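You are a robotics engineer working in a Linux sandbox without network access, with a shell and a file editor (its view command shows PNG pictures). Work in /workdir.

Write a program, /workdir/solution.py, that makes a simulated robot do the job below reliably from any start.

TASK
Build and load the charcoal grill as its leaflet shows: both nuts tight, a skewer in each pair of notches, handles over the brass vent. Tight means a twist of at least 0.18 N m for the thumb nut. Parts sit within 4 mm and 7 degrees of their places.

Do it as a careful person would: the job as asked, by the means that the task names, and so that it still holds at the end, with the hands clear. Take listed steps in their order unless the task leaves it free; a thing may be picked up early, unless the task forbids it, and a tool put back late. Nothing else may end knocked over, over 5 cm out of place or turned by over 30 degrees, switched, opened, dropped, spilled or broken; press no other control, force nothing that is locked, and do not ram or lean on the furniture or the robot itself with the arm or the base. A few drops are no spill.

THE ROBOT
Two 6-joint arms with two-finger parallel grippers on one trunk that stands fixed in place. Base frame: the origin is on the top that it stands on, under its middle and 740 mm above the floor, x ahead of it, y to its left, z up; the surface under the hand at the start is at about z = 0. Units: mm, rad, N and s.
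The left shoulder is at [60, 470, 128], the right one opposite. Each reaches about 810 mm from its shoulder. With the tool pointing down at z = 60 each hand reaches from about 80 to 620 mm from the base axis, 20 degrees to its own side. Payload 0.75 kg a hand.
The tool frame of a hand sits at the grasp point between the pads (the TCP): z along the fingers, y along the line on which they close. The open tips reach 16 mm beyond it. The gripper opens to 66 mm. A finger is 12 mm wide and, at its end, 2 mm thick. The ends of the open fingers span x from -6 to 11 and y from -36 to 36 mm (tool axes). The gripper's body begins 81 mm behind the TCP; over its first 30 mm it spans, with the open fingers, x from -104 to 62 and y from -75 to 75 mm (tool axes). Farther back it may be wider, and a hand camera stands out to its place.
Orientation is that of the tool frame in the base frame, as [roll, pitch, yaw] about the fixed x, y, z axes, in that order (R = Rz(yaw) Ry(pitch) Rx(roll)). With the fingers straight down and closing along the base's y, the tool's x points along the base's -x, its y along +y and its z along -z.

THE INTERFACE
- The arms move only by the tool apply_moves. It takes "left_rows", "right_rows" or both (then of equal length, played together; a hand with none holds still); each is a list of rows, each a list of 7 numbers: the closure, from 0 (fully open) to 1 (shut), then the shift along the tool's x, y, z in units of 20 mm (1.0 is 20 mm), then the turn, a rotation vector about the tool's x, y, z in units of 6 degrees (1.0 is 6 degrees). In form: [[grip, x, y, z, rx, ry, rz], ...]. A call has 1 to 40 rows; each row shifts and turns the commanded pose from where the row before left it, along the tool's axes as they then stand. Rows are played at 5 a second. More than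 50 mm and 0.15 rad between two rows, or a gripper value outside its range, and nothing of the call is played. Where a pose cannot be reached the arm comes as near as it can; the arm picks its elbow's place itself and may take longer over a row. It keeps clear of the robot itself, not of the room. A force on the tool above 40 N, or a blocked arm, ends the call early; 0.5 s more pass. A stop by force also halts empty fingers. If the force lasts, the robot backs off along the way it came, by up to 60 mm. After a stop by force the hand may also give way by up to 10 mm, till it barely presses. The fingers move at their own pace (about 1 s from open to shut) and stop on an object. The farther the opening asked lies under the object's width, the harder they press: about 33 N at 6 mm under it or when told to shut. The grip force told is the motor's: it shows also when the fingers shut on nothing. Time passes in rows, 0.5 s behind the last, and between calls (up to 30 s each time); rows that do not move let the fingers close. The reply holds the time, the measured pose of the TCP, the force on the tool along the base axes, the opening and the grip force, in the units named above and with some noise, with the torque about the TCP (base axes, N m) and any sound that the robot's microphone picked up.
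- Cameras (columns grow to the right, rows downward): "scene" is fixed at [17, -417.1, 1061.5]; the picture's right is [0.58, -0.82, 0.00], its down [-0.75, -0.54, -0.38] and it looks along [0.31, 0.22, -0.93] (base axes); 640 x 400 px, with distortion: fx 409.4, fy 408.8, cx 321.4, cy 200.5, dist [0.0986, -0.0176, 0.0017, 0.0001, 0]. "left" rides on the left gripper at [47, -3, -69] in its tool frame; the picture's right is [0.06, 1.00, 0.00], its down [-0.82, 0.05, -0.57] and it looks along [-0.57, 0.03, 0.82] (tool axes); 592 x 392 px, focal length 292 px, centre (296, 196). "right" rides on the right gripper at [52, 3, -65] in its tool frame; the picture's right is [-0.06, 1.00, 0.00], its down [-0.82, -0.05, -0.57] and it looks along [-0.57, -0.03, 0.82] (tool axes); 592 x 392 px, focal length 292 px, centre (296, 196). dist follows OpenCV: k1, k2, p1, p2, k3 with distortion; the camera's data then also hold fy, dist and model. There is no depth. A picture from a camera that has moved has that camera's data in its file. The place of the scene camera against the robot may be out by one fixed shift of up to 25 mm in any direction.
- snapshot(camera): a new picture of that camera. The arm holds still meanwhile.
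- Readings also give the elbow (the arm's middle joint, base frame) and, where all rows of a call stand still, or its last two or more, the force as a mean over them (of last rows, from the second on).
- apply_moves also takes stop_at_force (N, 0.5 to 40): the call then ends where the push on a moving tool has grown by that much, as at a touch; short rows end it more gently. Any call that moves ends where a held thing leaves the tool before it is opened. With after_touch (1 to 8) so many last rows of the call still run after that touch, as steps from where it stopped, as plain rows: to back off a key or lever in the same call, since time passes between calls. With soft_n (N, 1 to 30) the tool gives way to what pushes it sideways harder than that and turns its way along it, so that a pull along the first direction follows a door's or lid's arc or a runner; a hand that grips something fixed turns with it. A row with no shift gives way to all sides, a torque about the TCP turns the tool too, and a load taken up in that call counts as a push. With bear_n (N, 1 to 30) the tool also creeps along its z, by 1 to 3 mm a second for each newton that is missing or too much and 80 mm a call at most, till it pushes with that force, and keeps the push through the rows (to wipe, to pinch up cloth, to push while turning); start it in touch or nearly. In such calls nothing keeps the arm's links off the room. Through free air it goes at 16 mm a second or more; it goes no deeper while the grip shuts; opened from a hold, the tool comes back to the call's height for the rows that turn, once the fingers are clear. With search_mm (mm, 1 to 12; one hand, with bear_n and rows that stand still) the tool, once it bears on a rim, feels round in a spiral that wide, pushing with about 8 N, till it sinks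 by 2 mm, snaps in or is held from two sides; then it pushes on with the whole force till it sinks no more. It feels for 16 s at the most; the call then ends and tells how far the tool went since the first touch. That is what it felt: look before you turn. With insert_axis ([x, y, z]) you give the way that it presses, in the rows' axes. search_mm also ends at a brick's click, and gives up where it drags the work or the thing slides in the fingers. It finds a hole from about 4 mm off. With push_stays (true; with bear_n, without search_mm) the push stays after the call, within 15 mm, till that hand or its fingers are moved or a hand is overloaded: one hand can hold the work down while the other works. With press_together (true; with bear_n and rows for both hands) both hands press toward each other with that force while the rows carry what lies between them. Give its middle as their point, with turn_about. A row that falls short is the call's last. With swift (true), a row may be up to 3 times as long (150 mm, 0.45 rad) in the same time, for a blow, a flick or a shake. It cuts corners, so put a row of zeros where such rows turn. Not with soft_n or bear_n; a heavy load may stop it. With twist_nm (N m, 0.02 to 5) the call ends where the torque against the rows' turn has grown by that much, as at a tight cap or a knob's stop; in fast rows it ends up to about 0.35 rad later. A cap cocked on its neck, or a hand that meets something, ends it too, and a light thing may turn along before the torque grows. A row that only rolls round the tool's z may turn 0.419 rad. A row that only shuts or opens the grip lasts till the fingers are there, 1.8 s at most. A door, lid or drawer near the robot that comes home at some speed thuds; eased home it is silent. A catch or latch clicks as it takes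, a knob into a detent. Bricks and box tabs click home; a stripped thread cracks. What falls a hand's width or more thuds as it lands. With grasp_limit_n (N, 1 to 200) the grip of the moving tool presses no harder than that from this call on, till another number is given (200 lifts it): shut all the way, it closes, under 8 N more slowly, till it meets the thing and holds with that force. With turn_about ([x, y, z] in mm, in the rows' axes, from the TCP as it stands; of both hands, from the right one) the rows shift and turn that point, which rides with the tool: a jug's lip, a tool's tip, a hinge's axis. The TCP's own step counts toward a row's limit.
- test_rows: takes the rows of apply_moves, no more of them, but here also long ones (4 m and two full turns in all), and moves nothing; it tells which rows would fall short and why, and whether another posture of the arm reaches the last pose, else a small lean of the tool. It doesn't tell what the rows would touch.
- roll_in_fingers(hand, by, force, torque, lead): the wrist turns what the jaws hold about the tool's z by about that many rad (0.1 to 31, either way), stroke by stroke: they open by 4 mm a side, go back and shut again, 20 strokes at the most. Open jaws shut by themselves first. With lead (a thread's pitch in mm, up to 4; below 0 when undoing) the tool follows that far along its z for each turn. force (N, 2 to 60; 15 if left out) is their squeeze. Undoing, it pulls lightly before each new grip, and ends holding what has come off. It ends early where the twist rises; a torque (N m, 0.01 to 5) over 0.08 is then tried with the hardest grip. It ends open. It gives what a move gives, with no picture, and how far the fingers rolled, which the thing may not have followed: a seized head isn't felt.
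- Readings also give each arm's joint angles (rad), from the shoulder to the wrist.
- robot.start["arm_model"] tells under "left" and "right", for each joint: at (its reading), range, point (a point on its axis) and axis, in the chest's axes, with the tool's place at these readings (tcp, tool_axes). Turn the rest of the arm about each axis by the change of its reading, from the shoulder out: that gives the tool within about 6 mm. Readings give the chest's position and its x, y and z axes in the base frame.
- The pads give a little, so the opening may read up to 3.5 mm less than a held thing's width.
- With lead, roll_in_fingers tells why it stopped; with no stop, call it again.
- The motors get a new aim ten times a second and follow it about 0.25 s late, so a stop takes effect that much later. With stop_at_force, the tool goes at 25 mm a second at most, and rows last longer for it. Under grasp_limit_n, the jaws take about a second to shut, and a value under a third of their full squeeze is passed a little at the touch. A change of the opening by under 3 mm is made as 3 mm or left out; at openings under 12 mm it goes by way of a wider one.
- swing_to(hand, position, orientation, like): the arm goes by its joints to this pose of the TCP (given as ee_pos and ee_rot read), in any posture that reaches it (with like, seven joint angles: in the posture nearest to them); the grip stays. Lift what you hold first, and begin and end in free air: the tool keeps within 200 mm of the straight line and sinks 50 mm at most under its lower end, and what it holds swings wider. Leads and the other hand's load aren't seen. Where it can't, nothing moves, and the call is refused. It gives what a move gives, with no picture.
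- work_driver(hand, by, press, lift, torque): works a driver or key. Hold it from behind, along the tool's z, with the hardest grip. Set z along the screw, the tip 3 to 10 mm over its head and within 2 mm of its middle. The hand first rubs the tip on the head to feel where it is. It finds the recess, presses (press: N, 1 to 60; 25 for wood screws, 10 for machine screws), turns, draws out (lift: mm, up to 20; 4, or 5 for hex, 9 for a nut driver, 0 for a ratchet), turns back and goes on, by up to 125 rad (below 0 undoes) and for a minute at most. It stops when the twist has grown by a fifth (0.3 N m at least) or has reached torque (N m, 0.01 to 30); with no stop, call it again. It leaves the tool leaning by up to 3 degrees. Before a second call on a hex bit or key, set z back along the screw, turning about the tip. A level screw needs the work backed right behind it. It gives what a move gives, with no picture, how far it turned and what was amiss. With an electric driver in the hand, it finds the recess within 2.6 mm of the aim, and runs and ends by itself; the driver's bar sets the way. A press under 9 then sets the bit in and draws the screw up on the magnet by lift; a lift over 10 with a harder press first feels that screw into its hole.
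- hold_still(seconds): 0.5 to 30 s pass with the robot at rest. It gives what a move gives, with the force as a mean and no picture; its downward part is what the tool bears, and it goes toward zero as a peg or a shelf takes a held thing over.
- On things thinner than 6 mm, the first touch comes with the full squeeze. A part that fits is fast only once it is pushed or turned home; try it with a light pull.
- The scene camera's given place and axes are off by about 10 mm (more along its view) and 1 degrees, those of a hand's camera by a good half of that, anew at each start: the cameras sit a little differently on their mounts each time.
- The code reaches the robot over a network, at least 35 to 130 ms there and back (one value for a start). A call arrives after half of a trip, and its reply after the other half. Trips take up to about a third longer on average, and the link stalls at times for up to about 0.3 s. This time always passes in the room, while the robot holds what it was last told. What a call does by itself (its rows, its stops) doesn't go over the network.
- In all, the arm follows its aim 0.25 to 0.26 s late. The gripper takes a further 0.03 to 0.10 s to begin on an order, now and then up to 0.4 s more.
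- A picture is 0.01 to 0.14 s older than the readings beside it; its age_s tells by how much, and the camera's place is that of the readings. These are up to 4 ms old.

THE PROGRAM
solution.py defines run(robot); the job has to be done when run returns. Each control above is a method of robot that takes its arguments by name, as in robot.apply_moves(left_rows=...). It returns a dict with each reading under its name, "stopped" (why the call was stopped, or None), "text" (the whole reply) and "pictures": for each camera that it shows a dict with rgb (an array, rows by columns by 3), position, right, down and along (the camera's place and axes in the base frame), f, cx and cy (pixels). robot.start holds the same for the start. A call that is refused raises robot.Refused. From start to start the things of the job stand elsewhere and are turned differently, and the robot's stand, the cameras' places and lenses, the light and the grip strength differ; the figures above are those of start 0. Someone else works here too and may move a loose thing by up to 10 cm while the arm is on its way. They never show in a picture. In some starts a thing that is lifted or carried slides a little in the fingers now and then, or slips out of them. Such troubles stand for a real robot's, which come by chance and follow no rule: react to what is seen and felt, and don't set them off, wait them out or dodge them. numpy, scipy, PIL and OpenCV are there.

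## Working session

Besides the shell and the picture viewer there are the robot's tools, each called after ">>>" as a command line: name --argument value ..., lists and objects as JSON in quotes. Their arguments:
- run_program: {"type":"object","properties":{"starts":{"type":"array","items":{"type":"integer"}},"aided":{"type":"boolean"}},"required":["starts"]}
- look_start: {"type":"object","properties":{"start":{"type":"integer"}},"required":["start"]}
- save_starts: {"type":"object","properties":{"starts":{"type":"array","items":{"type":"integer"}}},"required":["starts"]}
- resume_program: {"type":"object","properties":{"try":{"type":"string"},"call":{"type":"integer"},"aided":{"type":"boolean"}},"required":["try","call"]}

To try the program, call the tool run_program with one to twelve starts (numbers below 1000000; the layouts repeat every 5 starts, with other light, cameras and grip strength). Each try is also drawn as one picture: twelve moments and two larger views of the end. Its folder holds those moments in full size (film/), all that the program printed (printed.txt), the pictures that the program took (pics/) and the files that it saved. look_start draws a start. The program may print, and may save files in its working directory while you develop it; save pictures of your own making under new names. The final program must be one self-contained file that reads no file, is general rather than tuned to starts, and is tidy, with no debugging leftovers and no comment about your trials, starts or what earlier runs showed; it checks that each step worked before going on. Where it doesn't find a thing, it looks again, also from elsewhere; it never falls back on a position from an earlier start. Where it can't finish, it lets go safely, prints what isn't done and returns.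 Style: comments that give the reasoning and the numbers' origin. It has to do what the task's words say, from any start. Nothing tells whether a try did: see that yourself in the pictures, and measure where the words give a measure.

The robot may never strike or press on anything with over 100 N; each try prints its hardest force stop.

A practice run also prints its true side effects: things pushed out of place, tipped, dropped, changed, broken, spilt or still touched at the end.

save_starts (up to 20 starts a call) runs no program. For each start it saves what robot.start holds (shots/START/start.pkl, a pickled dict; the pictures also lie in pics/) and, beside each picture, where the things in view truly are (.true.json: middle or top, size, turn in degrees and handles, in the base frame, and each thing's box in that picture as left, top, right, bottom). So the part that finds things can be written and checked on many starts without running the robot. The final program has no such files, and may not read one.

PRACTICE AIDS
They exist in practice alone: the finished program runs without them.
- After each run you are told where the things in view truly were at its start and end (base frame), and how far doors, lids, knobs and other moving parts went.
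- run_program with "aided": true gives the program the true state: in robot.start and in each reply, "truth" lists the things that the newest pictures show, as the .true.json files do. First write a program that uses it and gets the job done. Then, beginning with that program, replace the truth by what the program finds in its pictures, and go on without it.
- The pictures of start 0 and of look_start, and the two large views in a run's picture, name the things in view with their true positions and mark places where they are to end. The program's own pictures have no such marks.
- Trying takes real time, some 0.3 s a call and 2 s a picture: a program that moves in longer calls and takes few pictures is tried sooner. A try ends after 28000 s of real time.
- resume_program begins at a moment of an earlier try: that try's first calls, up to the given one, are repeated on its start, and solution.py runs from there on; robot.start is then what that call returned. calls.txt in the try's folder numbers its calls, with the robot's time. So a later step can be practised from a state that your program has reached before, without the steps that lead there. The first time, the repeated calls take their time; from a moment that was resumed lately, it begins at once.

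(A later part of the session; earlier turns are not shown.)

View /workdir/v/a.png

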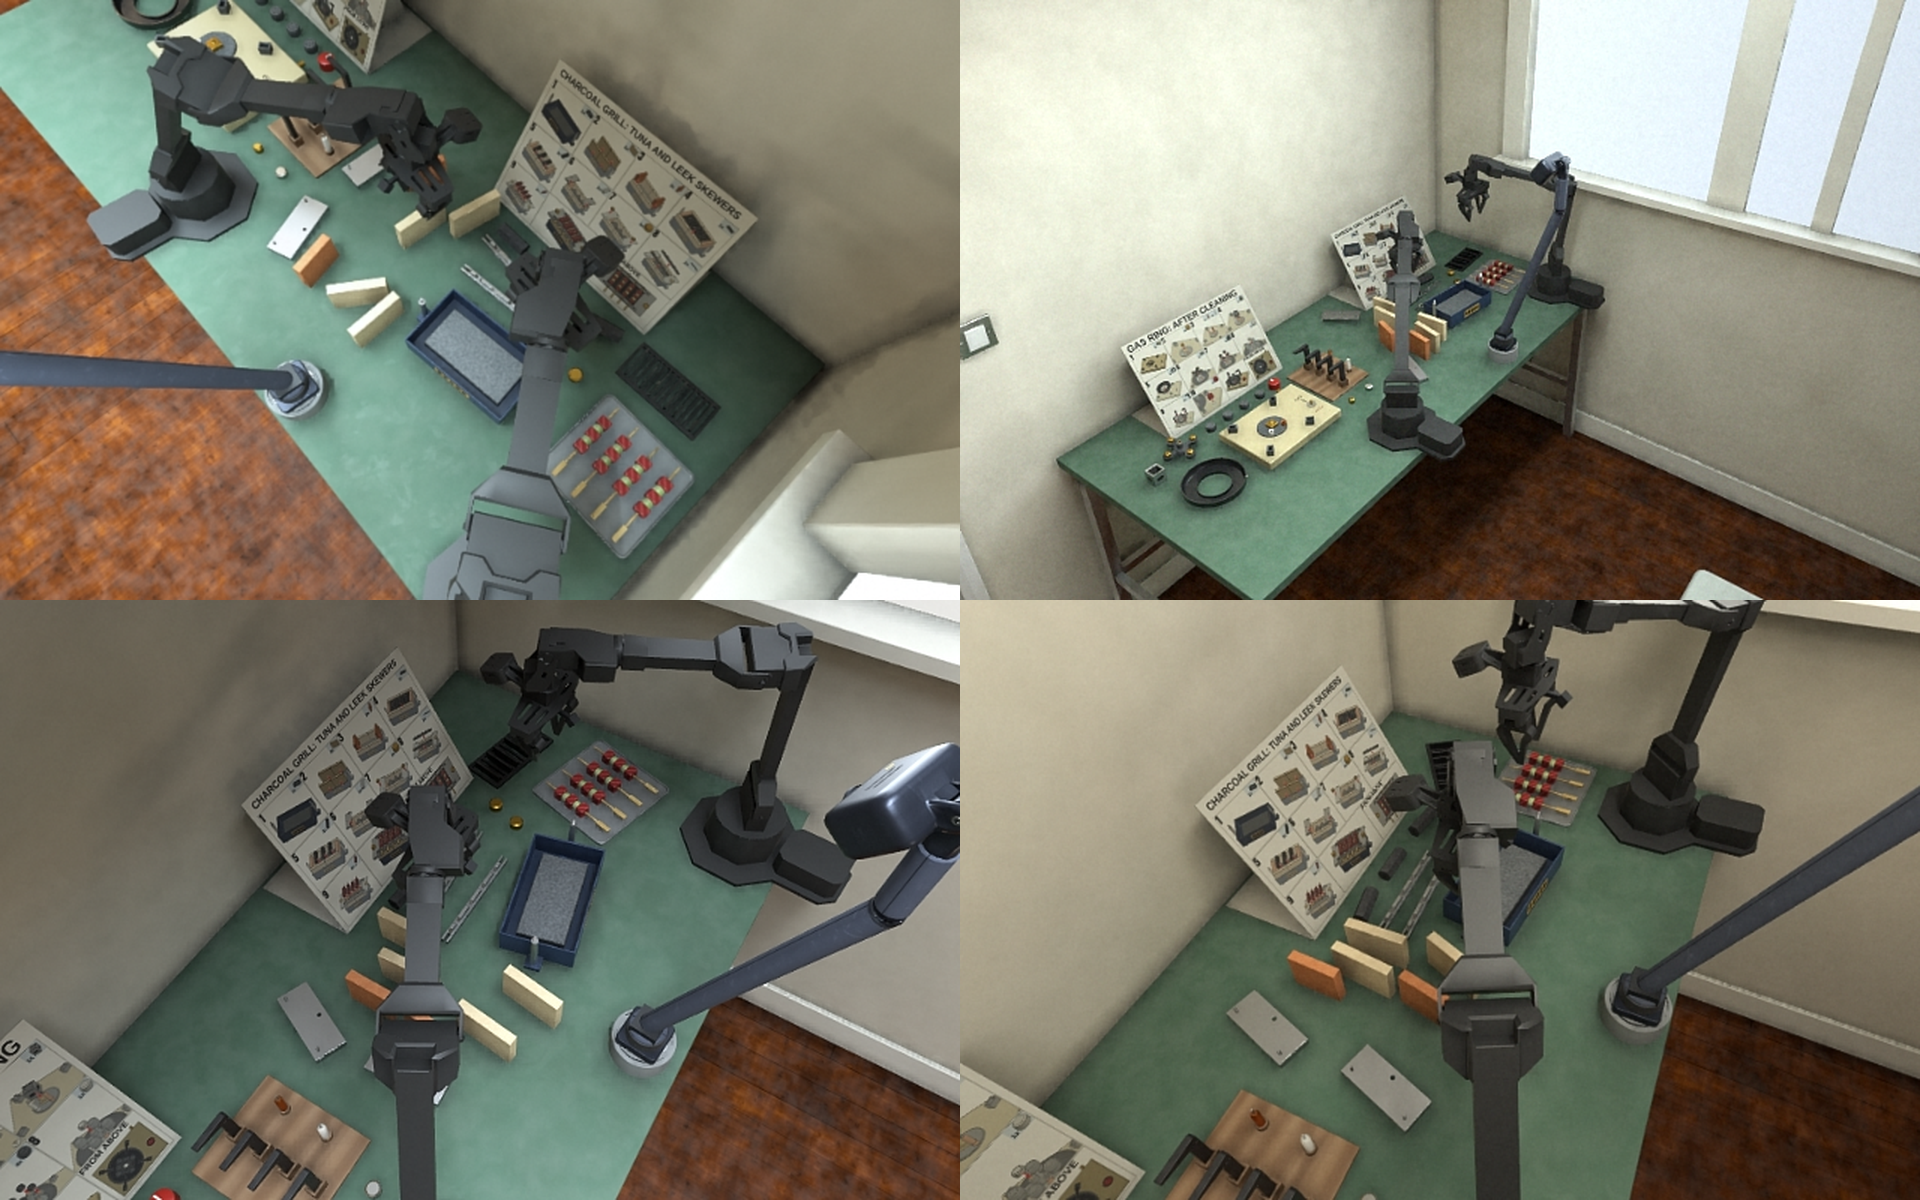

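```bash
cd /workdir && python3 - <<'E'
import pickle, numpy as np
from scipy.spatial.transform import Rotation as Ro
np.set_printoptions(precision=3,suppress=True,linewidth=200)
for s in range(20):
    d=pickle.load(open(f'shots/{s}/start.pkl','rb'))
    p=d['pictures']
    print(s,d['left_ee_pos'],d['left_ee_rot'],d['right_ee_pos'],d['right_ee_rot'],d['arm_model']['left']['point'][1],d['arm_model']['right']['point'][1],d['chest position'])
    print('   scene',p['scene']['position'],p['scene']['f'],p['scene']['rgb'].shape)
    for h in ['left','right']:
        R=Ro.from_euler('xyz',d[h+'_ee_rot']).as_matrix(); c=p[h]
        print('   ',h,c['f'],c['cx'],c['cy'],c['rgb'].shape,c.get('dist'),R.T@(c['position']-d[h+'_ee_pos']),R.T@c['along'],R.T@c['right'])
E
```

```text
0 [351.1, 35.0, 232.1] [3.14, 0.0, 3.136] [347.1, -230.1, 229.6] [-3.133, -0.012, -3.136] [60.0, 470.0, 0.0] [60.0, -470.0, 0.0] [-0.0, 0.0, 128.0]
   scene [  17.  -417.1 1061.5] 409.4 (400, 640, 3)
    left 291.5 296.0 196.0 (392, 592, 3) None [ 48.685  -2.764 -68.104] [-0.573  0.036  0.819] [ 0.061  0.998 -0.   ]
    right 291.5 296.0 196.0 (392, 592, 3) None [ 51.279   3.014 -66.218] [-0.573 -0.035  0.819] [-0.059  0.998  0.001]
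1 [342.4, 80.6, 228.2] [3.127, -0.012, 3.135] [359.3, -210.7, 229.8] [-3.131, -0.012, -3.138] [60.0, 470.0, 0.0] [60.0, -470.0, 0.0] [0.0, -0.1, 128.0]
   scene [ 104.3 -381.6 1053.9] 386.7 (400, 640, 3)
    left 291.5 296.0 196.0 (392, 592, 3) None [ 48.701  -2.618 -68.366] [-0.574  0.034  0.818] [ 0.059  0.998 -0.   ]
    right 291.5 296.0 196.0 (392, 592, 3) None [ 46.228   2.824 -69.784] [-0.574 -0.033  0.818] [-0.059  0.998 -0.001]
2 [350.0, 43.6, 228.5] [3.128, -0.009, 3.136] [302.8, -287.8, 321.6] [-3.131, -0.012, 3.139] [60.0, 470.0, 0.0] [60.0, -470.0, 0.0] [0.1, 0.2, 128.1]
   scene [-1024.1  1862.9  1549. ] 525.0 (400, 640, 3)
    left 291.5 296.0 196.0 (392, 592, 3) None [ 48.697  -2.839 -68.409] [-0.572  0.035  0.819] [ 0.061  0.998 -0.   ]
    right 291.5 296.0 196.0 (392, 592, 3) None [ 46.253   2.54  -70.081] [-0.572 -0.032  0.819] [-0.057  0.998 -0.001]
3 [348.5, 49.9, 228.1] [3.126, -0.011, 3.136] [383.8, -281.9, 229.9] [-3.135, -0.016, -3.138] [60.0, 470.0, 0.0] [60.0, -470.0, 0.0] [-0.0, -0.0, 127.8]
   scene [-119.7  530.7 1229.8] 525.0 (400, 640, 3)
    left 291.5 296.0 196.0 (392, 592, 3) None [ 48.732  -2.607 -68.117] [-0.574  0.034  0.818] [0.06  0.998 0.001]
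    right 291.5 296.0 196.0 (392, 592, 3) None [ 46.605   2.606 -69.382] [-0.574 -0.034  0.818] [-0.059  0.998 -0.   ]
4 [288.0, 6.0, 228.0] [3.126, -0.007, 3.134] [278.5, -217.3, 297.8] [-3.131, -0.01, -3.138] [60.0, 470.0, 0.0] [60.0, -470.0, 0.0] [-0.1, 0.1, 128.0]
   scene [ 91.6 506.9 872.1] 395.5 (400, 640, 3)
    left 291.5 296.0 196.0 (392, 592, 3) None [ 48.55   -2.803 -68.114] [-0.573  0.035  0.819] [ 0.061  0.998 -0.   ]
    right 291.5 296.0 196.0 (392, 592, 3) None [ 46.086   2.526 -69.573] [-0.573 -0.034  0.819] [-0.061  0.998 -0.   ]
5 [286.8, 22.6, 227.9] [3.124, -0.009, 3.136] [288.8, -203.1, 305.7] [-3.135, -0.009, -3.136] [60.0, 470.0, 0.0] [60.0, -470.0, 0.0] [0.1, 0.1, 128.1]
   scene [-41.1 974.9 802. ] 525.0 (400, 640, 3)
    left 291.5 296.0 196.0 (392, 592, 3) None [ 48.895  -2.769 -68.322] [-0.575  0.034  0.817] [0.06  0.998 0.001]
    right 291.5 296.0 196.0 (392, 592, 3) None [ 46.312   2.696 -69.705] [-0.574 -0.035  0.818] [-0.061  0.998  0.   ]
6 [349.1, 44.2, 227.9] [3.126, -0.012, 3.136] [353.3, -222.6, 230.0] [-3.129, -0.009, -3.14] [60.0, 470.0, 0.0] [60.0, -470.0, 0.0] [-0.0, -0.1, 127.9]
   scene [-776.6  773.5 1155.7] 525.0 (400, 640, 3)
    left 291.5 296.0 196.0 (392, 592, 3) None [ 48.603  -2.403 -68.267] [-0.573  0.035  0.819] [ 0.06   0.998 -0.   ]
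    right 291.5 296.0 196.0 (392, 592, 3) None [ 45.921   2.598 -69.428] [-0.574 -0.033  0.818] [-0.059  0.998 -0.   ]
7 [345.6, 67.8, 228.5] [3.128, -0.009, 3.135] [355.2, -334.0, 258.2] [-3.133, -0.014, 3.138] [60.0, 470.0, 0.0] [60.0, -470.0, 0.0] [-0.1, -0.1, 128.1]
   scene [-199.7  785.6  887.2] 525.0 (400, 640, 3)
    left 291.5 296.0 196.0 (392, 592, 3) None [ 48.693  -2.59  -68.206] [-0.573  0.034  0.819] [0.06  0.998 0.   ]
    right 291.5 296.0 196.0 (392, 592, 3) None [ 46.096   2.637 -69.987] [-0.573 -0.034  0.819] [-0.06   0.998  0.   ]
8 [348.8, 49.0, 228.0] [3.126, -0.01, 3.138] [404.2, -284.5, 229.2] [-3.135, -0.016, -3.136] [60.0, 470.0, 0.0] [60.0, -470.0, 0.0] [0.2, -0.0, 128.1]
   scene [-294.3  723.5 1536.9] 525.0 (400, 640, 3)
    left 291.5 296.0 196.0 (392, 592, 3) None [ 48.871  -2.709 -68.265] [-0.576  0.034  0.817] [0.06  0.998 0.001]
    right 291.5 296.0 196.0 (392, 592, 3) None [ 46.206   2.492 -69.788] [-0.577 -0.034  0.816] [-0.059  0.998 -0.   ]
9 [347.9, 54.4, 228.2] [3.126, -0.01, 3.135] [288.9, -203.8, 288.6] [-3.131, -0.007, -3.138] [60.0, 470.0, 0.0] [60.0, -470.0, 0.0] [0.0, -0.0, 127.9]
   scene [ -76.3 -273.  1426.9] 525.0 (400, 640, 3)
    left 291.5 296.0 196.0 (392, 592, 3) None [ 48.96   -2.754 -68.265] [-0.574  0.035  0.818] [0.061 0.998 0.   ]
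    right 291.5 296.0 196.0 (392, 592, 3) None [ 46.177   2.527 -69.609] [-0.574 -0.033  0.818] [-0.058  0.998 -0.   ]
10 [287.2, 16.1, 227.9] [3.124, -0.007, 3.136] [347.7, -229.1, 229.5] [-3.133, -0.012, -3.136] [60.0, 470.0, 0.0] [60.0, -470.0, 0.0] [0.1, 0.1, 128.3]
   scene [ -50.8  654.2 1177.6] 525.0 (400, 640, 3)
    left 291.5 296.0 196.0 (392, 592, 3) None [ 48.459  -2.567 -68.318] [-0.573  0.035  0.819] [ 0.06   0.998 -0.001]
    right 291.5 296.0 196.0 (392, 592, 3) None [ 46.227   2.353 -69.973] [-0.573 -0.033  0.819] [-0.061  0.998 -0.002]
11 [336.9, 101.9, 228.0] [3.126, -0.012, 3.136] [350.8, -224.5, 229.3] [-3.133, -0.012, -3.136] [60.0, 470.0, 0.0] [60.0, -470.0, 0.0] [0.1, -0.0, 128.0]
   scene [ -72.7  132.2 1396.5] 525.0 (400, 640, 3)
    left 291.5 296.0 196.0 (392, 592, 3) None [ 48.901  -2.805 -68.27 ] [-0.574  0.035  0.818] [ 0.06   0.998 -0.   ]
    right 291.5 296.0 196.0 (392, 592, 3) None [ 46.223   2.754 -69.877] [-0.574 -0.035  0.818] [-0.06   0.998  0.   ]
12 [349.6, 47.2, 228.6] [3.128, -0.009, 3.136] [293.4, -197.2, 286.8] [-3.14, 0.0, -3.138] [60.0, 470.0, 0.0] [60.0, -470.0, 0.0] [-0.1, 0.0, 128.1]
   scene [-417.1 1013.8 1144.6] 525.0 (400, 640, 3)
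    left 291.5 296.0 196.0 (392, 592, 3) None [ 48.996  -2.744 -68.205] [-0.573  0.034  0.819] [0.06  0.998 0.   ]
    right 291.5 296.0 196.0 (392, 592, 3) None [ 45.99    2.754 -69.704] [-0.573 -0.034  0.819] [-0.059  0.998 -0.   ]
13 [280.3, 66.0, 265.8] [3.126, -0.009, 3.137] [358.0, -213.2, 229.9] [-3.133, -0.014, -3.136] [60.0, 470.0, 0.0] [60.0, -470.0, 0.0] [-0.1, -0.1, 128.0]
   scene [-188.2 -114.  1383.8] 525.0 (400, 640, 3)
    left 291.5 296.0 196.0 (392, 592, 3) None [ 48.499  -2.458 -68.113] [-0.575  0.032  0.817] [0.058 0.998 0.001]
    right 291.5 296.0 196.0 (392, 592, 3) None [ 46.358   2.658 -69.383] [-0.575 -0.036  0.818] [-0.061  0.998  0.001]
14 [287.3, 17.8, 228.2] [3.126, -0.009, 3.136] [344.3, -235.4, 233.9] [-3.141, -0.002, -3.136] [60.0, 470.0, 0.0] [60.0, -470.0, 0.0] [-0.0, 0.1, 128.1]
   scene [-404.3 1120.9 1107.9] 525.0 (400, 640, 3)
    left 291.5 296.0 196.0 (392, 592, 3) None [ 48.692  -2.612 -67.813] [-0.575  0.036  0.817] [ 0.06   0.998 -0.002]
    right 291.5 296.0 196.0 (392, 592, 3) None [ 46.326   2.617 -69.809] [-0.575 -0.032  0.817] [-0.059  0.998 -0.003]
15 [348.1, 53.3, 227.9] [3.126, -0.011, 3.136] [432.8, -337.3, 229.8] [-3.133, -0.014, -3.14] [60.0, 470.0, 0.0] [60.0, -470.0, 0.0] [0.0, -0.0, 127.9]
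   scene [ -79.6  -13.4 1438.3] 525.0 (400, 640, 3)
    left 291.5 296.0 196.0 (392, 592, 3) None [ 48.629  -2.908 -68.023] [-0.575  0.035  0.817] [ 0.061  0.998 -0.   ]
    right 291.5 296.0 196.0 (392, 592, 3) None [ 46.473   2.575 -69.581] [-0.574 -0.033  0.818] [-0.059  0.998 -0.001]
16 [348.7, 47.2, 227.8] [3.126, -0.012, 3.136] [346.0, -232.4, 229.4] [-3.13, -0.012, -3.135] [60.0, 470.0, 0.0] [60.0, -470.0, 0.0] [0.0, 0.1, 128.0]
   scene [ -64.3 -512.7  940. ] 418.8 (400, 640, 3)
    left 291.5 296.0 196.0 (392, 592, 3) None [ 48.602  -2.603 -68.271] [-0.573  0.034  0.819] [ 0.059  0.998 -0.   ]
    right 291.5 296.0 196.0 (392, 592, 3) None [ 46.317   2.891 -69.787] [-0.573 -0.036  0.818] [-0.06   0.998  0.001]
17 [288.3, 2.2, 228.1] [3.128, -0.007, 3.136] [368.0, -317.1, 229.6] [-3.136, -0.016, -3.138] [60.0, 470.0, 0.0] [60.0, -470.0, 0.0] [-0.0, -0.0, 127.9]
   scene [-815.5 1137.9 1521.7] 525.0 (400, 640, 3)
    left 291.5 296.0 196.0 (392, 592, 3) None [ 48.561  -2.738 -68.505] [-0.573  0.037  0.819] [ 0.06   0.998 -0.003]
    right 291.5 296.0 196.0 (392, 592, 3) None [ 46.213   2.671 -69.886] [-0.574 -0.032  0.818] [-0.06   0.998 -0.003]
18 [341.3, 87.9, 257.2] [3.128, -0.01, 3.138] [354.7, -219.3, 229.4] [-3.129, -0.011, -3.136] [60.0, 470.0, 0.0] [60.0, -470.0, 0.0] [-0.1, 0.1, 127.9]
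   scene [-470.5  833.7 1366.1] 525.0 (400, 640, 3)
    left 291.5 296.0 196.0 (392, 592, 3) None [ 50.856  -2.775 -66.639] [-0.574  0.035  0.818] [ 0.06   0.998 -0.001]
    right 291.5 296.0 196.0 (392, 592, 3) None [ 46.248   2.58  -69.433] [-0.574 -0.033  0.818] [-0.059  0.998 -0.002]
19 [344.8, 71.4, 228.1] [3.128, -0.01, 3.135] [397.3, -313.8, 255.5] [-3.136, -0.014, -3.14] [60.0, 470.0, 0.0] [60.0, -470.0, 0.0] [-0.0, 0.1, 128.1]
   scene [-200.1  672.9 1087.2] 525.0 (400, 640, 3)
    left 291.5 296.0 196.0 (392, 592, 3) None [ 48.762  -2.788 -68.36 ] [-0.574  0.036  0.818] [ 0.06   0.998 -0.001]
    right 291.5 296.0 196.0 (392, 592, 3) None [ 46.275   2.583 -69.675] [-0.575 -0.033  0.818] [-0.058  0.998 -0.001]
```

>>> look_start --start 3

```text
time_s: 0.0
left_ee_pos: [348.5, 49.9, 228.1]
left_ee_rot: [3.126, -0.011, 3.136]
left_ft_force: [-1.0, 1.4, -0.6]
left_wrist_torque: [-0.06, -0.01, -0.05]
left_opening: 65.9
left_finger_force: 0.1
left_joint angles: [0.969, 0.653, 0.0, 0.586, 0.0, 1.92, 0.963]
left_elbow: [189.9, 280.9, 330.0]
right_ee_pos: [383.8, -281.9, 229.9]
right_ee_rot: [-3.135, -0.016, -3.138]
right_ft_force: [-1.3, -0.7, -0.1]
right_wrist_torque: [0.02, -0.03, -0.03]
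right_opening: 65.9
right_finger_force: 0.0
right_joint angles: [0.525, 0.061, 0.0, 1.491, 0.002, 1.607, 0.52]
right_elbow: [127.1, -430.9, 424.0]
chest position: [-0.0, -0.0, 127.8]
chest axes: [[1.0, 0.0, 0.0], [0.0, 1.0, 0.0], [0.0, 0.0, 1.0]]
pictures: runs/002_start3/pics/000_scene.png, runs/002_start3/pics/000_right.png, runs/002_start3/pics/000_left.png
```

```bash
cd /workdir && python3 -c "
from PIL import Image
im=Image.open('runs/002_start3/pics/000_scene.png'); im.resize((1280,800),Image.LANCZOS).save('v/a.png')
"; ls runs/002_start3 runs/002_start3/*
```

```text
runs/002_start3:
pics

runs/002_start3/pics:
000_left.json
000_left.png
000_right.json
000_right.png
000_scene.json
000_scene.png
```

View /workdir/v/a.png

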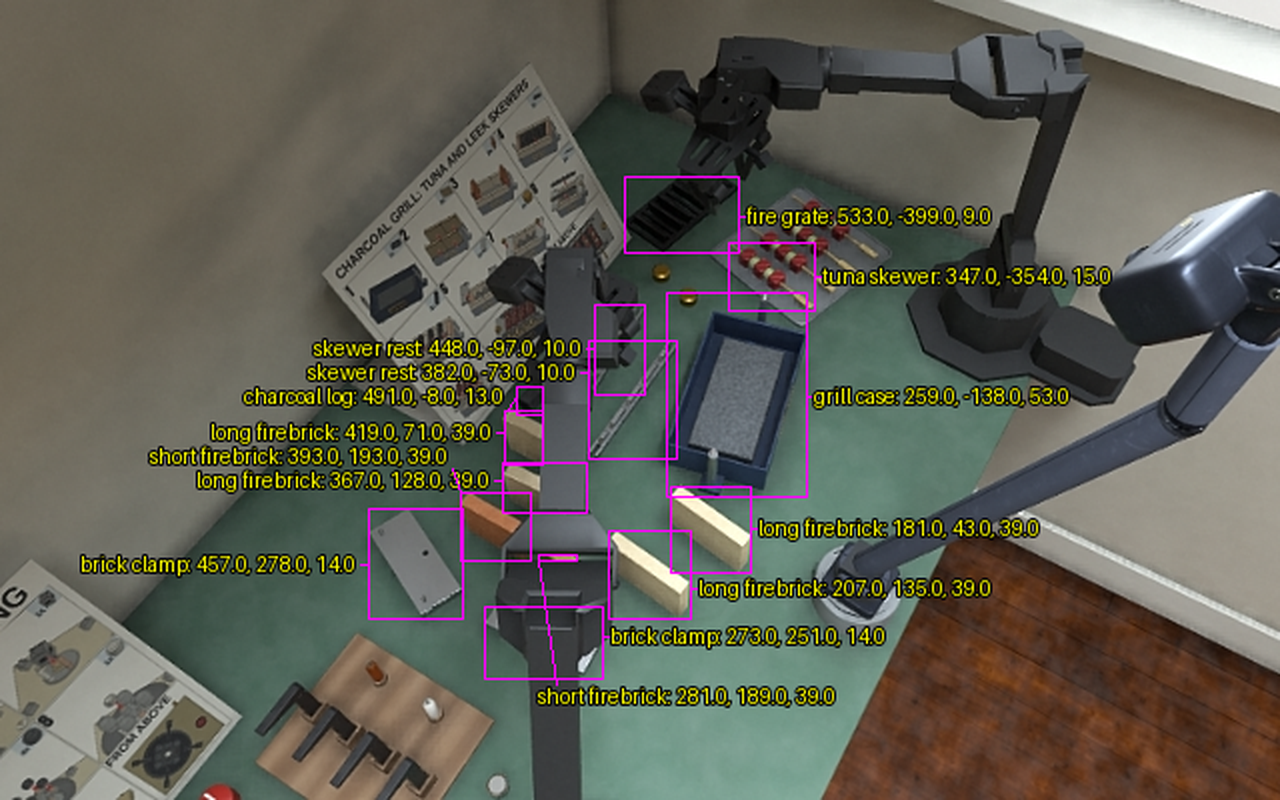

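```bash
cd /workdir && python3 - <<'E'
import pickle, numpy as np, cv2
from scipy.optimize import least_squares
np.set_printoptions(precision=1,suppress=True,linewidth=200)
d=pickle.load(open('shots/0/start.pkl','rb')); c=d['pictures']['scene']
K=np.array([[c['f'],0,c['cx']],[0,c['fy'],c['cy']],[0,0,1]])
def ray(u,v):
    x,y=cv2.undistortPoints(np.array([[[u/3,v/3]]],float),K,c['dist'])[0,0]
    return c['along']+x*c['right']+y*c['down']
def at(u,v,z):
    r=ray(u,v); return c['position']+r*(z-c['position'][2])/r[2]
BL=at(843,331,0);BR=at(1187,558,0);print(BL,BR,np.linalg.norm(BL-BR))
for z in (180,200,220,240,260):
    TL=at(925,35,z);TR=at(1349,283,z);print(TL,TR,np.linalg.norm(TL-TR))
print('table corner',at(1550,540,0),'pole',at(535,800,0), 'table edge',at(880,1180,0),at(0,512,0))
E
```

```text
[544.9 109.7   0. ] [ 530.8 -310.5    0. ] 420.45945655640065
[759.8 155.4 180. ] [ 743.2 -304.7  180. ] 460.48722357660563
[742.9 142.5 200. ] [ 726.7 -307.3  200. ] 450.03941362591695
[726.1 129.5 220. ] [ 710.2 -309.8  220. ] 439.59160367522827
[709.2 116.5 240. ] [ 693.8 -312.4  240. ] 429.1437937245395
[692.4 103.5 260. ] [ 677.3 -314.9  260. ] 418.6959837738508
table corner [ 740.5 -574.5    0. ] pole [ 6.4 30.5  0. ] table edge [ -57.1 -390.4    0. ] [-65.9 608.1   0. ]
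```

```bash
cd /workdir && cat > solution.py <<'E'
import numpy as np, pickle, os, sys
from scipy.spatial.transform import Rotation as Ro
def Rm(e): return Ro.from_euler('xyz',e).as_matrix()
DOWN=np.diag([-1.,1,-1])
def ori(yaw=0,pitch=0):
    return Ro.from_euler('z',yaw,degrees=True).as_matrix()@Ro.from_euler('y',-pitch,degrees=True).as_matrix()@DOWN
class Arm:
    def __init__(s,robot,h):
        s.r=robot;s.h=h;s.p=np.array(robot.start[h+'_ee_pos']);s.R=Rm(robot.start[h+'_ee_rot']);s.g=0
    def go(s,p,R,step=30,**kw):
        p=np.array(p,float)
        rv=Ro.from_matrix(s.R.T@R).as_rotvec()
        n=int(max(1,np.ceil(np.linalg.norm(p-s.p)/step),np.ceil(np.linalg.norm(rv)/0.12)))
        rows=[];Rc=s.R
        for i in range(n):
            rows.append([s.g,*(Rc.T@(p-s.p)/n/20),*(rv/n/np.radians(6))]); Rc=Rc@Ro.from_rotvec(rv/n).as_matrix()
        rows+= [[s.g,0,0,0,0,0,0]]*2
        o=s.r.apply_moves(**{s.h+'_rows':rows},**kw)
        s.p=p;s.R=R
        print(s.h,'cmd',p.round(1),'got',o[s.h+'_ee_pos'],np.degrees(Ro.from_matrix(R.T@Rm(o[s.h+'_ee_rot'])).as_rotvec()).round(2),o[s.h+'_ft_force'],o['stopped'],o['time_s'],list(o['pictures']))
        return o
def run(robot):
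    print(os.getcwd(),os.listdir('.'),os.path.exists('/workdir/shots'),sys.version,os.cpu_count())
    L=Arm(robot,'left');Rr=Arm(robot,'right')
    o=L.go([300,250,280],ori()); print(o['text']); print({k:v for k,v in o.items() if k not in('pictures','text')})
    n=np.array([-np.cos(np.pi/6),0,.5]);up=np.array([.5,0,np.cos(np.pi/6)])
    O=np.array([545,110,0.]);ey=np.array([-14,-420,0])/420.
    R=ori(0,25)
    for row,v in enumerate([235,150,65]):
        for u in ([55,160,260,365] if row%2==0 else [365,260,160,55]):
            P=O+ey*u+up*v
            cam=P+n*135-up*25
            p=cam-R@np.array([47,0,-69])
            o=Rr.go(p,R)
            s=robot.snapshot(camera='right')
    print(s['text'])
E
```

```text
(no output)
```

>>> run_program --starts '[0]' --aided true

```text
start 0: the program ran to its end; ended at 25 s after 25 calls; force stops 0; side effects: none; picture: runs/003_start0/film.png
truly, at the start (base frame, mm): grill case middle [248.0, -140.0, 53.0], turned -90.0 degrees; long firebrick middle [273.0, 31.0, 39.0], turned 4.0 degrees; long firebrick middle [275.0, 89.0, 39.0], turned -18.0 degrees; long firebrick middle [412.0, 37.0, 39.0], turned -14.0 degrees; long firebrick middle [407.0, 101.0, 39.0], turned -6.0 degrees; short firebrick middle [211.0, 144.0, 39.0], turned 6.0 degrees; short firebrick middle [367.0, 154.0, 39.0], turned -2.0 degrees; fire grate middle [491.0, -469.0, 9.0], turned -76.0 degrees; charcoal log middle [483.0, -41.0, 13.0], turned 0.0 degrees; charcoal log middle [383.0, -89.0, 13.0], turned -1.0 degrees; charcoal log middle [482.0, -241.0, 13.0], turned 0.0 degrees; brick clamp middle [262.0, 220.0, 14.0], turned -80.0 degrees; brick clamp middle [425.0, 244.0, 14.0], turned -118.0 degrees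; skewer rest middle [339.0, -194.0, 10.0], turned -91.0 degrees; skewer rest middle [437.0, -115.0, 10.0], turned -94.0 degrees; tuna skewer middle [254.0, -392.0, 15.0], turned -65.0 degrees
truly, at the end (base frame, mm): grill case middle [248.0, -140.0, 53.0], turned -90.0 degrees; long firebrick middle [273.0, 31.0, 39.0], turned 4.0 degrees; long firebrick middle [275.0, 89.0, 39.0], turned -18.0 degrees; long firebrick middle [412.0, 37.0, 39.0], turned -14.0 degrees; long firebrick middle [407.0, 101.0, 39.0], turned -6.0 degrees; short firebrick middle [211.0, 144.0, 39.0], turned 6.0 degrees; short firebrick middle [367.0, 154.0, 39.0], turned -2.0 degrees; fire grate middle [491.0, -469.0, 9.0], turned -76.0 degrees; charcoal log middle [483.0, -41.0, 13.0], turned 0.0 degrees; charcoal log middle [383.0, -89.0, 13.0], turned -1.0 degrees; charcoal log middle [482.0, -241.0, 13.0], turned 0.0 degrees; brick clamp middle [262.0, 220.0, 14.0], turned -80.0 degrees; brick clamp middle [425.0, 244.0, 14.0], turned -118.0 degrees; skewer rest middle [339.0, -194.0, 10.0], turned -91.0 degrees; skewer rest middle [437.0, -115.0, 10.0], turned -94.0 degrees; tuna skewer middle [254.0, -392.0, 15.0], turned -65.0 degrees
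[173.0, 83.0, 18.0], 'yaw': -76.0, 'tilt': 0, 'foot_top_z': [0.0, 18.0]}, {'name': 'charcoal log', 'centre': [483.0, -41.0, 13.0], 'size': [30.0, 70.0, 26.0], 'yaw': 0.0, 'tilt': 0, 'foot_top_z': [0.0, 26.0]}, {'name': 'charcoal log', 'centre': [383.0, -89.0, 13.0], 'size': [30.0, 70.0, 26.0], 'yaw': -1.0, 'tilt': 0, 'foot_top_z': [0.0, 26.0]}, {'name': 'charcoal log', 'centre': [482.0, -241.0, 13.0], 'size': [30.0, 70.0, 26.0], 'yaw': 0.0, 'tilt': 0, 'foot_top_z': [0.0, 26.0]}, {'name': 'brick clamp', 'centre': [262.0, 220.0, 14.0], 'size': [55.0, 133.0, 27.0], 'yaw': -80.0, 'tilt': 0, 'foot_top_z': [0.0, 27.0]}, {'name': 'brick clamp', 'centre': [425.0, 244.0, 14.0], 'size': [55.0, 133.0, 27.0], 'yaw': -118.0, 'tilt': 0, 'foot_top_z': [0.0, 27.0]}, {'name': 'skewer rest', 'centre': [339.0, -194.0, 10.0], 'size': [208.0, 14.0, 20.0], 'yaw': -91.0, 'tilt': 0, 'foot_top_z': [0.0, 20.0]}, {'name': 'skewer rest', 'centre': [437.0, -115.0, 10.0], 'size': [208.0, 14.0, 20.0], 'yaw': -94.0, 'tilt': 0, 'foot_top_z': [0.0, 20.0]}, {'name': 'tuna skewer', 'centre': [254.0, -392.0, 15.0], 'size': [23.0, 168.0, 21.0], 'yaw': -65.0, 'tilt': 0, 'foot_top_z': [4.0, 25.0]}]}
right cmd [603.   55.  206.7] got [474.0, -89.5, 219.1] [ 0.35 13.08  0.05] [-3.4, -2.9, -1.3] None 4.7 []
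right cmd [599.5 -50.  206.7] got [471.1, -194.3, 210.8] [ 1.09 14.   -0.22] [8.7, 5.7, 3.4] None 6.7 []
right cmd [ 596.2 -150.   206.7] got [468.3, -293.8, 213.9] [ 0.61 14.   -0.05] [6.3, 3.1, 1.8] None 8.5 []
right cmd [ 592.7 -255.   206.7] got [464.6, -398.1, 216.6] [2.2e-01 1.4e+01 1.0e-02] [6.4, 1.0, 2.1] None 10.4 []
right cmd [ 550.2 -255.   133.1] got [406.1, -398.8, 157.2] [-0.08 13.77  0.04] [5.3, 1.2, 0.9] None 12.0 []
right cmd [ 553.7 -150.   133.1] got [406.3, -295.4, 159.1] [-1.000e-02  1.308e+01 -9.000e-02] [-4.5, -3.0, -2.7] None 13.8 []
right cmd [557.  -50.  133.1] got [409.9, -196.1, 158.6] [ 0.14 13.08 -0.22] [-4.7, -4.0, -2.1] None 15.7 []
right cmd [560.5  55.  133.1] got [414.6, -90.2, 156.7] [ 0.22 12.97 -0.34] [-5.2, -6.6, -3.6] None 17.5 []
right cmd [518.   55.   59.5] got [357.9, -91.0, 85.6] [ 1.27 13.59 -0.58] [5.3, 7.2, -0.6] None 19.2 []
right cmd [514.5 -50.   59.5] got [354.0, -194.2, 90.0] [ 0.96 13.42 -0.43] [4.8, 5.0, -1.4] None 21.0 []
right cmd [ 511.2 -150.    59.5] got [351.7, -294.3, 95.0] [ 0.43 13.31 -0.25] [5.0, 3.4, 0.3] None 22.8 []
right cmd [ 507.7 -255.    59.5] got [348.3, -398.5, 96.8] [ 0.03 13.43 -0.21] [4.8, 2.0, 0.2] None 24.7 []
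taken
```

```bash
cd /workdir && cut -c1-700 runs/003_start0/printed.txt | head -30; ls runs/003_start0 runs/003_start0/*/ | head -80; head -5 runs/003_start0/calls.txt | cut -c1-300
```

```text
/workdir/runs/003_start0 ['.link', 'solution.py', 'printed.txt', 'pics'] True 3.13.15 (main, Aug  5 2026, 12:25:43) [GCC 15.3.0] 2
left cmd [300. 250. 280.] got [301.1, 249.2, 279.2] [ 0.32 -0.11 -0.03] [5.4, -4.3, 3.5] None 2.7 []
time_s: 2.7
left_ee_pos: [301.1, 249.2, 279.2]
left_ee_rot: [-3.136, 0.002, -3.141]
left_ft_force: [5.4, -4.3, 3.5]
left_mean force: [4.35, -3.82, 2.46]
left_wrist_torque: [-0.09, -0.16, 0.02]
left_opening: 66.1
left_finger_force: 0.1
left_joint angles: [0.74, -0.099, 0.0, 1.515, 0.002, 1.721, 0.74]
left_elbow: [81.8, 450.0, 432.0]
right_ee_pos: [347.1, -230.1, 229.6]
right_ee_rot: [-3.133, -0.012, -3.136]
right_ft_force: [-0.6, -1.2, -0.6]
right_mean force: [-0.93, -0.72, -0.16]
right_wrist_torque: [0.09, 0.03, -0.02]
right_opening: 66.1
right_finger_force: 0.0
right_joint angles: [0.695, 0.059, 0.0, 1.494, 0.002, 1.604, 0.689]
right_elbow: [119.0, -420.1, 424.1]
left joints allow a turn about the tool's z of: [3.665, -2.269]
chest position: [-0.0, 0.0, 128.0]
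chest axes: [[1.0, 0.0, 0.0], [0.0, 1.0, 0.0], [0.0, 0.0, 1.0]]
{'stopped': None, 'time_s': 2.7, 'left_ee_pos': [301.1, 249.2, 279.2], 'left_ee_rot': [-3.136, 0.002, -3.141], 'left_ft_force': [5.4, -4.3, 3.5], 'left_mean force': [4.35, -3.82, 2.46], 'left_wrist_torque': [-0.09, -0.16, 0.02], 'left_opening': 66.1, 'left_finger_force': 0.1, 'left_joint angles': [0.74, -0.099, 0.0, 1.515, 0.002, 1.721, 0.74], 'left_elbow': [81.8, 450.0, 432.0], 'right_ee_pos': [347.1, -230.1, 229.6], 'right_ee_rot': [-3.133, -0.012, -3.136], 'right_ft_force': [-0.6, -1.2, -0.6], 'right_mean force': [-0.93, -0.72, -0.16], 'right_wrist_torque': [0.09, 0.03, -0.02], 'right_opening': 66.1, 'right_finger_force': 0.0, 'right_joint angles': [0.695, 0.059, 0.0, 1.494, 0.002, 1.604,
right cmd [603.   55.  206.7] got [474.0, -89.5, 219.1] [ 0.35 13.08  0.05] [-3.4, -2.9, -1.3] None 4.7 []
right cmd [599.5 -50.  206.7] got [471.1, -194.3, 210.8] [ 1.09 14.   -0.22] [8.7, 5.7, 3.4] None 6.7 []
right cmd [ 596.2 -150.   206.7] got [468.3, -293.8, 213.9] [ 0.61 14.   -0.05] [6.3, 3.1, 1.8] None 8.5 []
right cmd [ 592.7 -255.   206.7] got [464.6, -398.1, 216.6] [2.2e-01 1.4e+01 1.0e-02] [6.4, 1.0, 2.1] None 10.4 []
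right cmd [ 550.2 -255.   133.1] got [406.1, -398.8, 157.2] [-0.08 13.77  0.04] [5.3, 1.2, 0.9] None 12.0 []
runs/003_start0:
calls.txt
film
film.png
pics
printed.txt
solution.py

runs/003_start0/film/:
00_0s.png
01_0s.png
02_7s.png
03_7s.png
04_12s.png
05_12s.png
06_18s.png
07_18s.png
08_23s.png
09_23s.png
10_25s.png
11_25s.png

runs/003_start0/pics/:
000_left.json
000_left.png
000_right.json
000_right.png
000_scene.json
000_scene.png
003_right.json
003_right.png
006_right.json
006_right.png
008_right.json
008_right.png
010_right.json
010_right.png
013_right.json
013_right.png
015_right.json
015_right.png
017_right.json
017_right.png
020_right.json
020_right.png
022_right.json
022_right.png
024_right.json
024_right.png
027_right.json
027_right.png
029_right.json
029_right.png
1 2.7 s apply_moves
2 4.7 s apply_moves
3 4.7 s snapshot
4 6.7 s apply_moves
5 6.8 s snapshot
```

View /workdir/runs/003_start0/film.png

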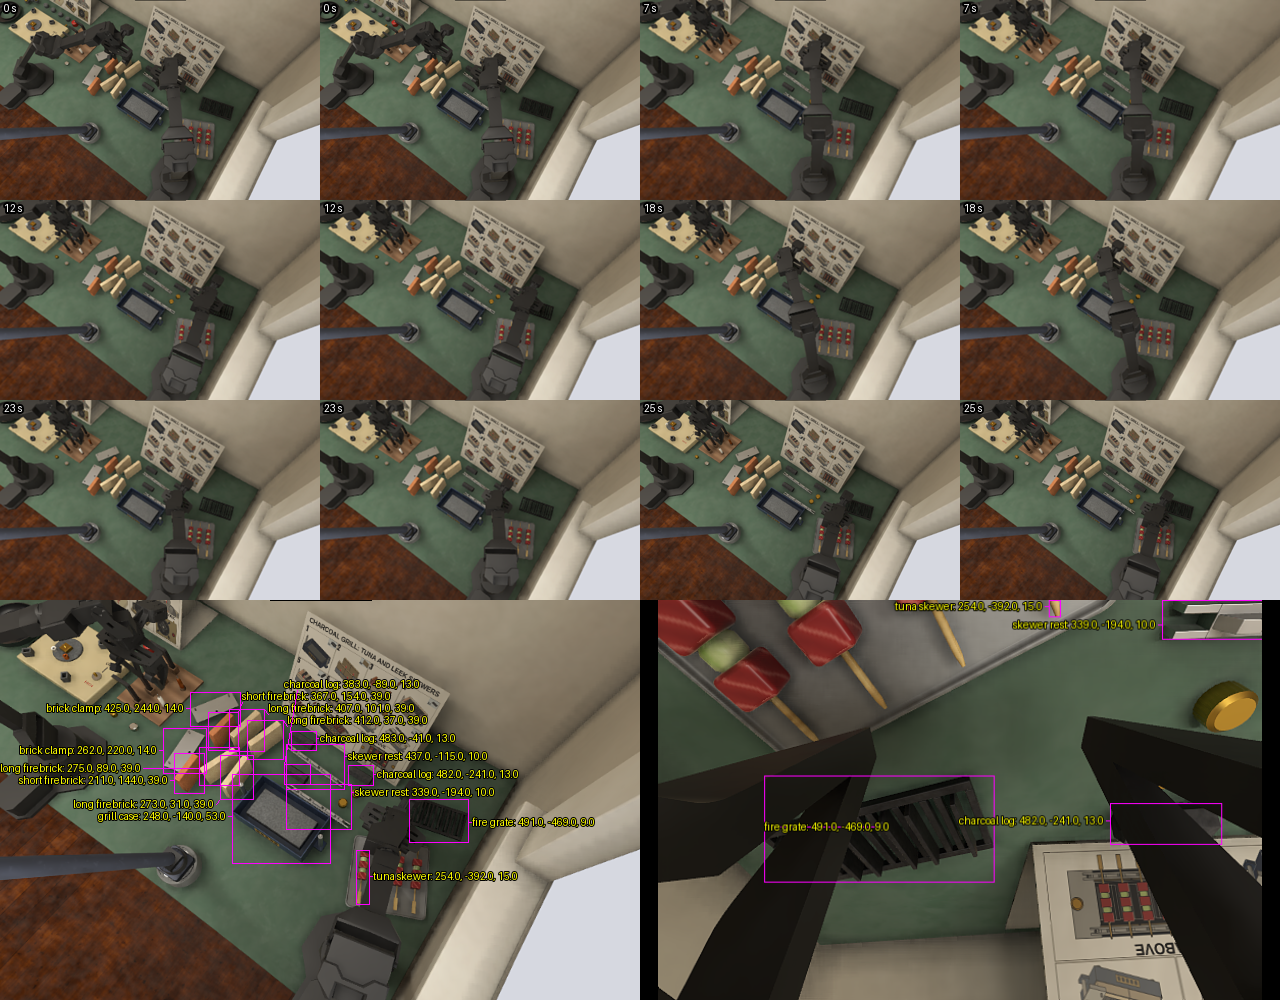

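```bash
cd /workdir && mkdir -p dev && cat > dev/kin.py <<'E'
import numpy as np
from scipy.spatial.transform import Rotation as Ro
def Rm(e): return Ro.from_euler('xyz',e).as_matrix()
def rot(axis,a): 
    return Ro.from_rotvec(np.array(axis,float)*a).as_matrix()
def Rx(a): return rot([1,0,0],a)
def Ry(a): return rot([0,1,0],a)
def Rz(a): return rot([0,0,1],a)
DOWN=np.diag([-1.,1,-1])
SH={'left':np.array([60,470,128.]),'right':np.array([60,-470,128.])}
SG={'left':-1,'right':1}
L3=200.
def fk(h,q):
    s=SG[h]
    R=Rz(s*q[0])@Ry(q[1]); e=SH[h]+R@np.array([60,0,300.])
    R=R@Ry(q[3]); w=e+R@np.array([0,0,300.])
    R=R@Rz(s*q[4])@Ry(q[5])@Rz(s*q[6])
    return w+R[:,2]*L3,R,e,w
def ik(h,p,R):
    s=SG[h]; w=p-R[:,2]*L3-SH[h]
    q0=np.arctan2(w[1],w[0]); r=np.hypot(w[0],w[1]); d=np.hypot(r,w[2]); a=np.hypot(60,300); b=300.
    if d>a+b: return None
    off=np.arctan2(60,300)
    up=np.arctan2(r,w[2])-np.arccos((a*a+d*d-b*b)/(2*a*d))
    el=np.pi-np.arccos((a*a+b*b-d*d)/(2*a*b))
    q1=up-off;q3=el+off
    M=(Rz(q0)@Ry(q1+q3)).T@R
    q5=np.arccos(np.clip(M[2,2],-1,1)); q4=np.arctan2(M[1,2],M[0,2]); q6=np.arctan2(M[2,1],-M[2,0])
    return np.array([s*q0,q1,0,q3,s*q4,q5,s*q6])
E
python3 - <<'E'
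import sys; sys.path.insert(0,'dev')
from kin import *
import pickle
np.set_printoptions(precision=3,suppress=True,linewidth=200)
for s in range(6):
    d=pickle.load(open(f'shots/{s}/start.pkl','rb'))
    for h in ['left','right']:
        q=d['arm_model'][h]['at'];p,R,e,w=fk(h,q)
        print(h,p-d[h+'_ee_pos'],Ro.from_matrix(R.T@Rm(d[h+'_ee_rot'])).as_rotvec(),e-d[h+'_elbow'],ik(h,p,R)-q)
E
```

```text
left [ 0.049 -0.353 -0.786] [ 0.001 -0.001 -0.001] [ 0.758 -0.333  0.055] [ 0. -0.  0.  0. -0. -0. -0.]
right [ 0.228  0.289 -0.32 ] [-0.    -0.001 -0.   ] [ 0.75   0.869 -0.186] [ 0.  0.  0. -0.  0.  0.  0.]
left [ 0.194 -0.219 -0.539] [ 0.    -0.001 -0.001] [ 0.507  0.092 -0.167] [ 0.  0.  0.  0. -0. -0. -0.]
right [ 0.291  0.311 -0.32 ] [ 0.001 -0.001  0.001] [0.588 0.508 0.151] [ 0.  0.  0. -0.  0.  0. -0.]
left [ 0.089 -0.244 -0.529] [-0. -0. -0.] [ 0.036 -0.495 -0.436] [ 0.  0.  0. -0. -0.  0.  0.]
right [ 0.293  0.252 -0.105] [ 0.001 -0.001  0.002] [0.386 0.298 0.054] [-0. -0.  0.  0.  0.  0. -0.]
left [ 0.38  -0.12  -0.691] [-0.001  0.    -0.   ] [ 0.377 -0.383 -0.198] [ 0.  0.  0. -0. -0.  0.  0.]
right [ 0.086  0.332 -0.372] [0.    0.    0.001] [ 0.505  0.105 -0.209] [-0.  0.  0. -0.  0.  0.  0.]
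left [ 0.005 -0.192 -0.622] [ 0.    -0.002  0.   ] [ 0.349 -0.245 -0.347] [ 0. -0.  0. -0. -0.  0. -0.]
right [ 0.43   0.29  -0.323] [ 0.    -0.002 -0.   ] [ 0.627  0.165 -0.519] [ 0.  0.  0. -0. -0.  0.  0.]
left [ 0.093 -0.416 -0.537] [-0.001  0.    -0.001] [ 0.64  -0.387 -0.373] [-0.  0.  0. -0.  0.  0. -0.]
right [ 0.239  0.455 -0.242] [-0.    -0.001 -0.   ] [0.487 0.081 0.087] [ 0. -0.  0.  0. -0. -0.  0.]
```

```bash
cd /workdir && cat > dev/base.py <<'E'
import numpy as np, pickle
from kin import *
np.set_printoptions(precision=2,suppress=True,linewidth=200)
def ori(yaw=0,pitch=0):
    return Rz(np.radians(yaw))@Ry(-np.radians(pitch))@DOWN
class Arm:
    def __init__(s,robot,h):
        s.r=robot;s.h=h;s.p=np.array(robot.start[h+'_ee_pos']);s.R=Rm(robot.start[h+'_ee_rot']);s.g=0
    def go(s,p,R=None,step=30,still=2,quiet=False,**kw):
        p=np.array(p,float)
        if R is None: R=s.R
        if ik(s.h,p,R) is None: print('unreachable',s.h,p); return None
        rv=Ro.from_matrix(s.R.T@R).as_rotvec()
        n=int(max(1,np.ceil(np.linalg.norm(p-s.p)/step),np.ceil(np.linalg.norm(rv)/0.12)))
        rows=[];Rc=s.R
        for i in range(n):
            rows.append([s.g,*(Rc.T@(p-s.p)/n/20),*(rv/n/np.radians(6))]); Rc=Rc@Ro.from_rotvec(rv/n).as_matrix()
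        rows+= [[s.g,0,0,0,0,0,0]]*still
        while rows:
            o=s.r.apply_moves(**{s.h+'_rows':rows[:40]},**kw); rows=rows[40:]
        s.p=p;s.R=R
        extra=[l for l in o['text'].split('\n') if not l.startswith(('left','right','chest','time'))]
        if not quiet: print(s.h,'cmd',p.round(1),'err',np.array(o[s.h+'_ee_pos'])-p,np.degrees(Ro.from_matrix(Rm(o[s.h+'_ee_rot'])@R.T).as_rotvec()),o[s.h+'_ft_force'],o['stopped'],o['time_s'],extra)
        return o
E
cat > solution.py <<'E'
import sys; sys.path.insert(0,'/workdir/dev')
from base import *
def run(robot):
    L=Arm(robot,'left');Rr=Arm(robot,'right')
    n=np.array([-np.cos(np.pi/6),0,.5]);up=np.array([.5,0,np.cos(np.pi/6)])
    O=np.array([545,110,0.]);ey=np.array([-14,-420,0])/420.
    def view(A,u,v,yaw):
        R=ori(yaw,35)
        P=O+ey*u+up*v
        d=R@np.array([-0.35,0,0.94])
        for dist in (150,170,190,220,250,300):
            p=P-d*dist-R@np.array([47,0,-69])
            if np.linalg.norm(p-R[:,2]*200-SH[A.h])<590 and p[2]>115: break
        A.go(p,R); robot.snapshot(camera=A.h)
    Rr.go([300,-380,250],ori())
    for u,v in [(55,235),(160,235),(160,150),(55,150),(55,65),(160,65)]: view(L,u,v,-20)
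    L.go([300,250,280],ori())
    for u,v in [(365,235),(260,235),(260,150),(365,150),(365,65),(260,65)]: view(Rr,u,v,10)
E
```

```text
(no output)
```

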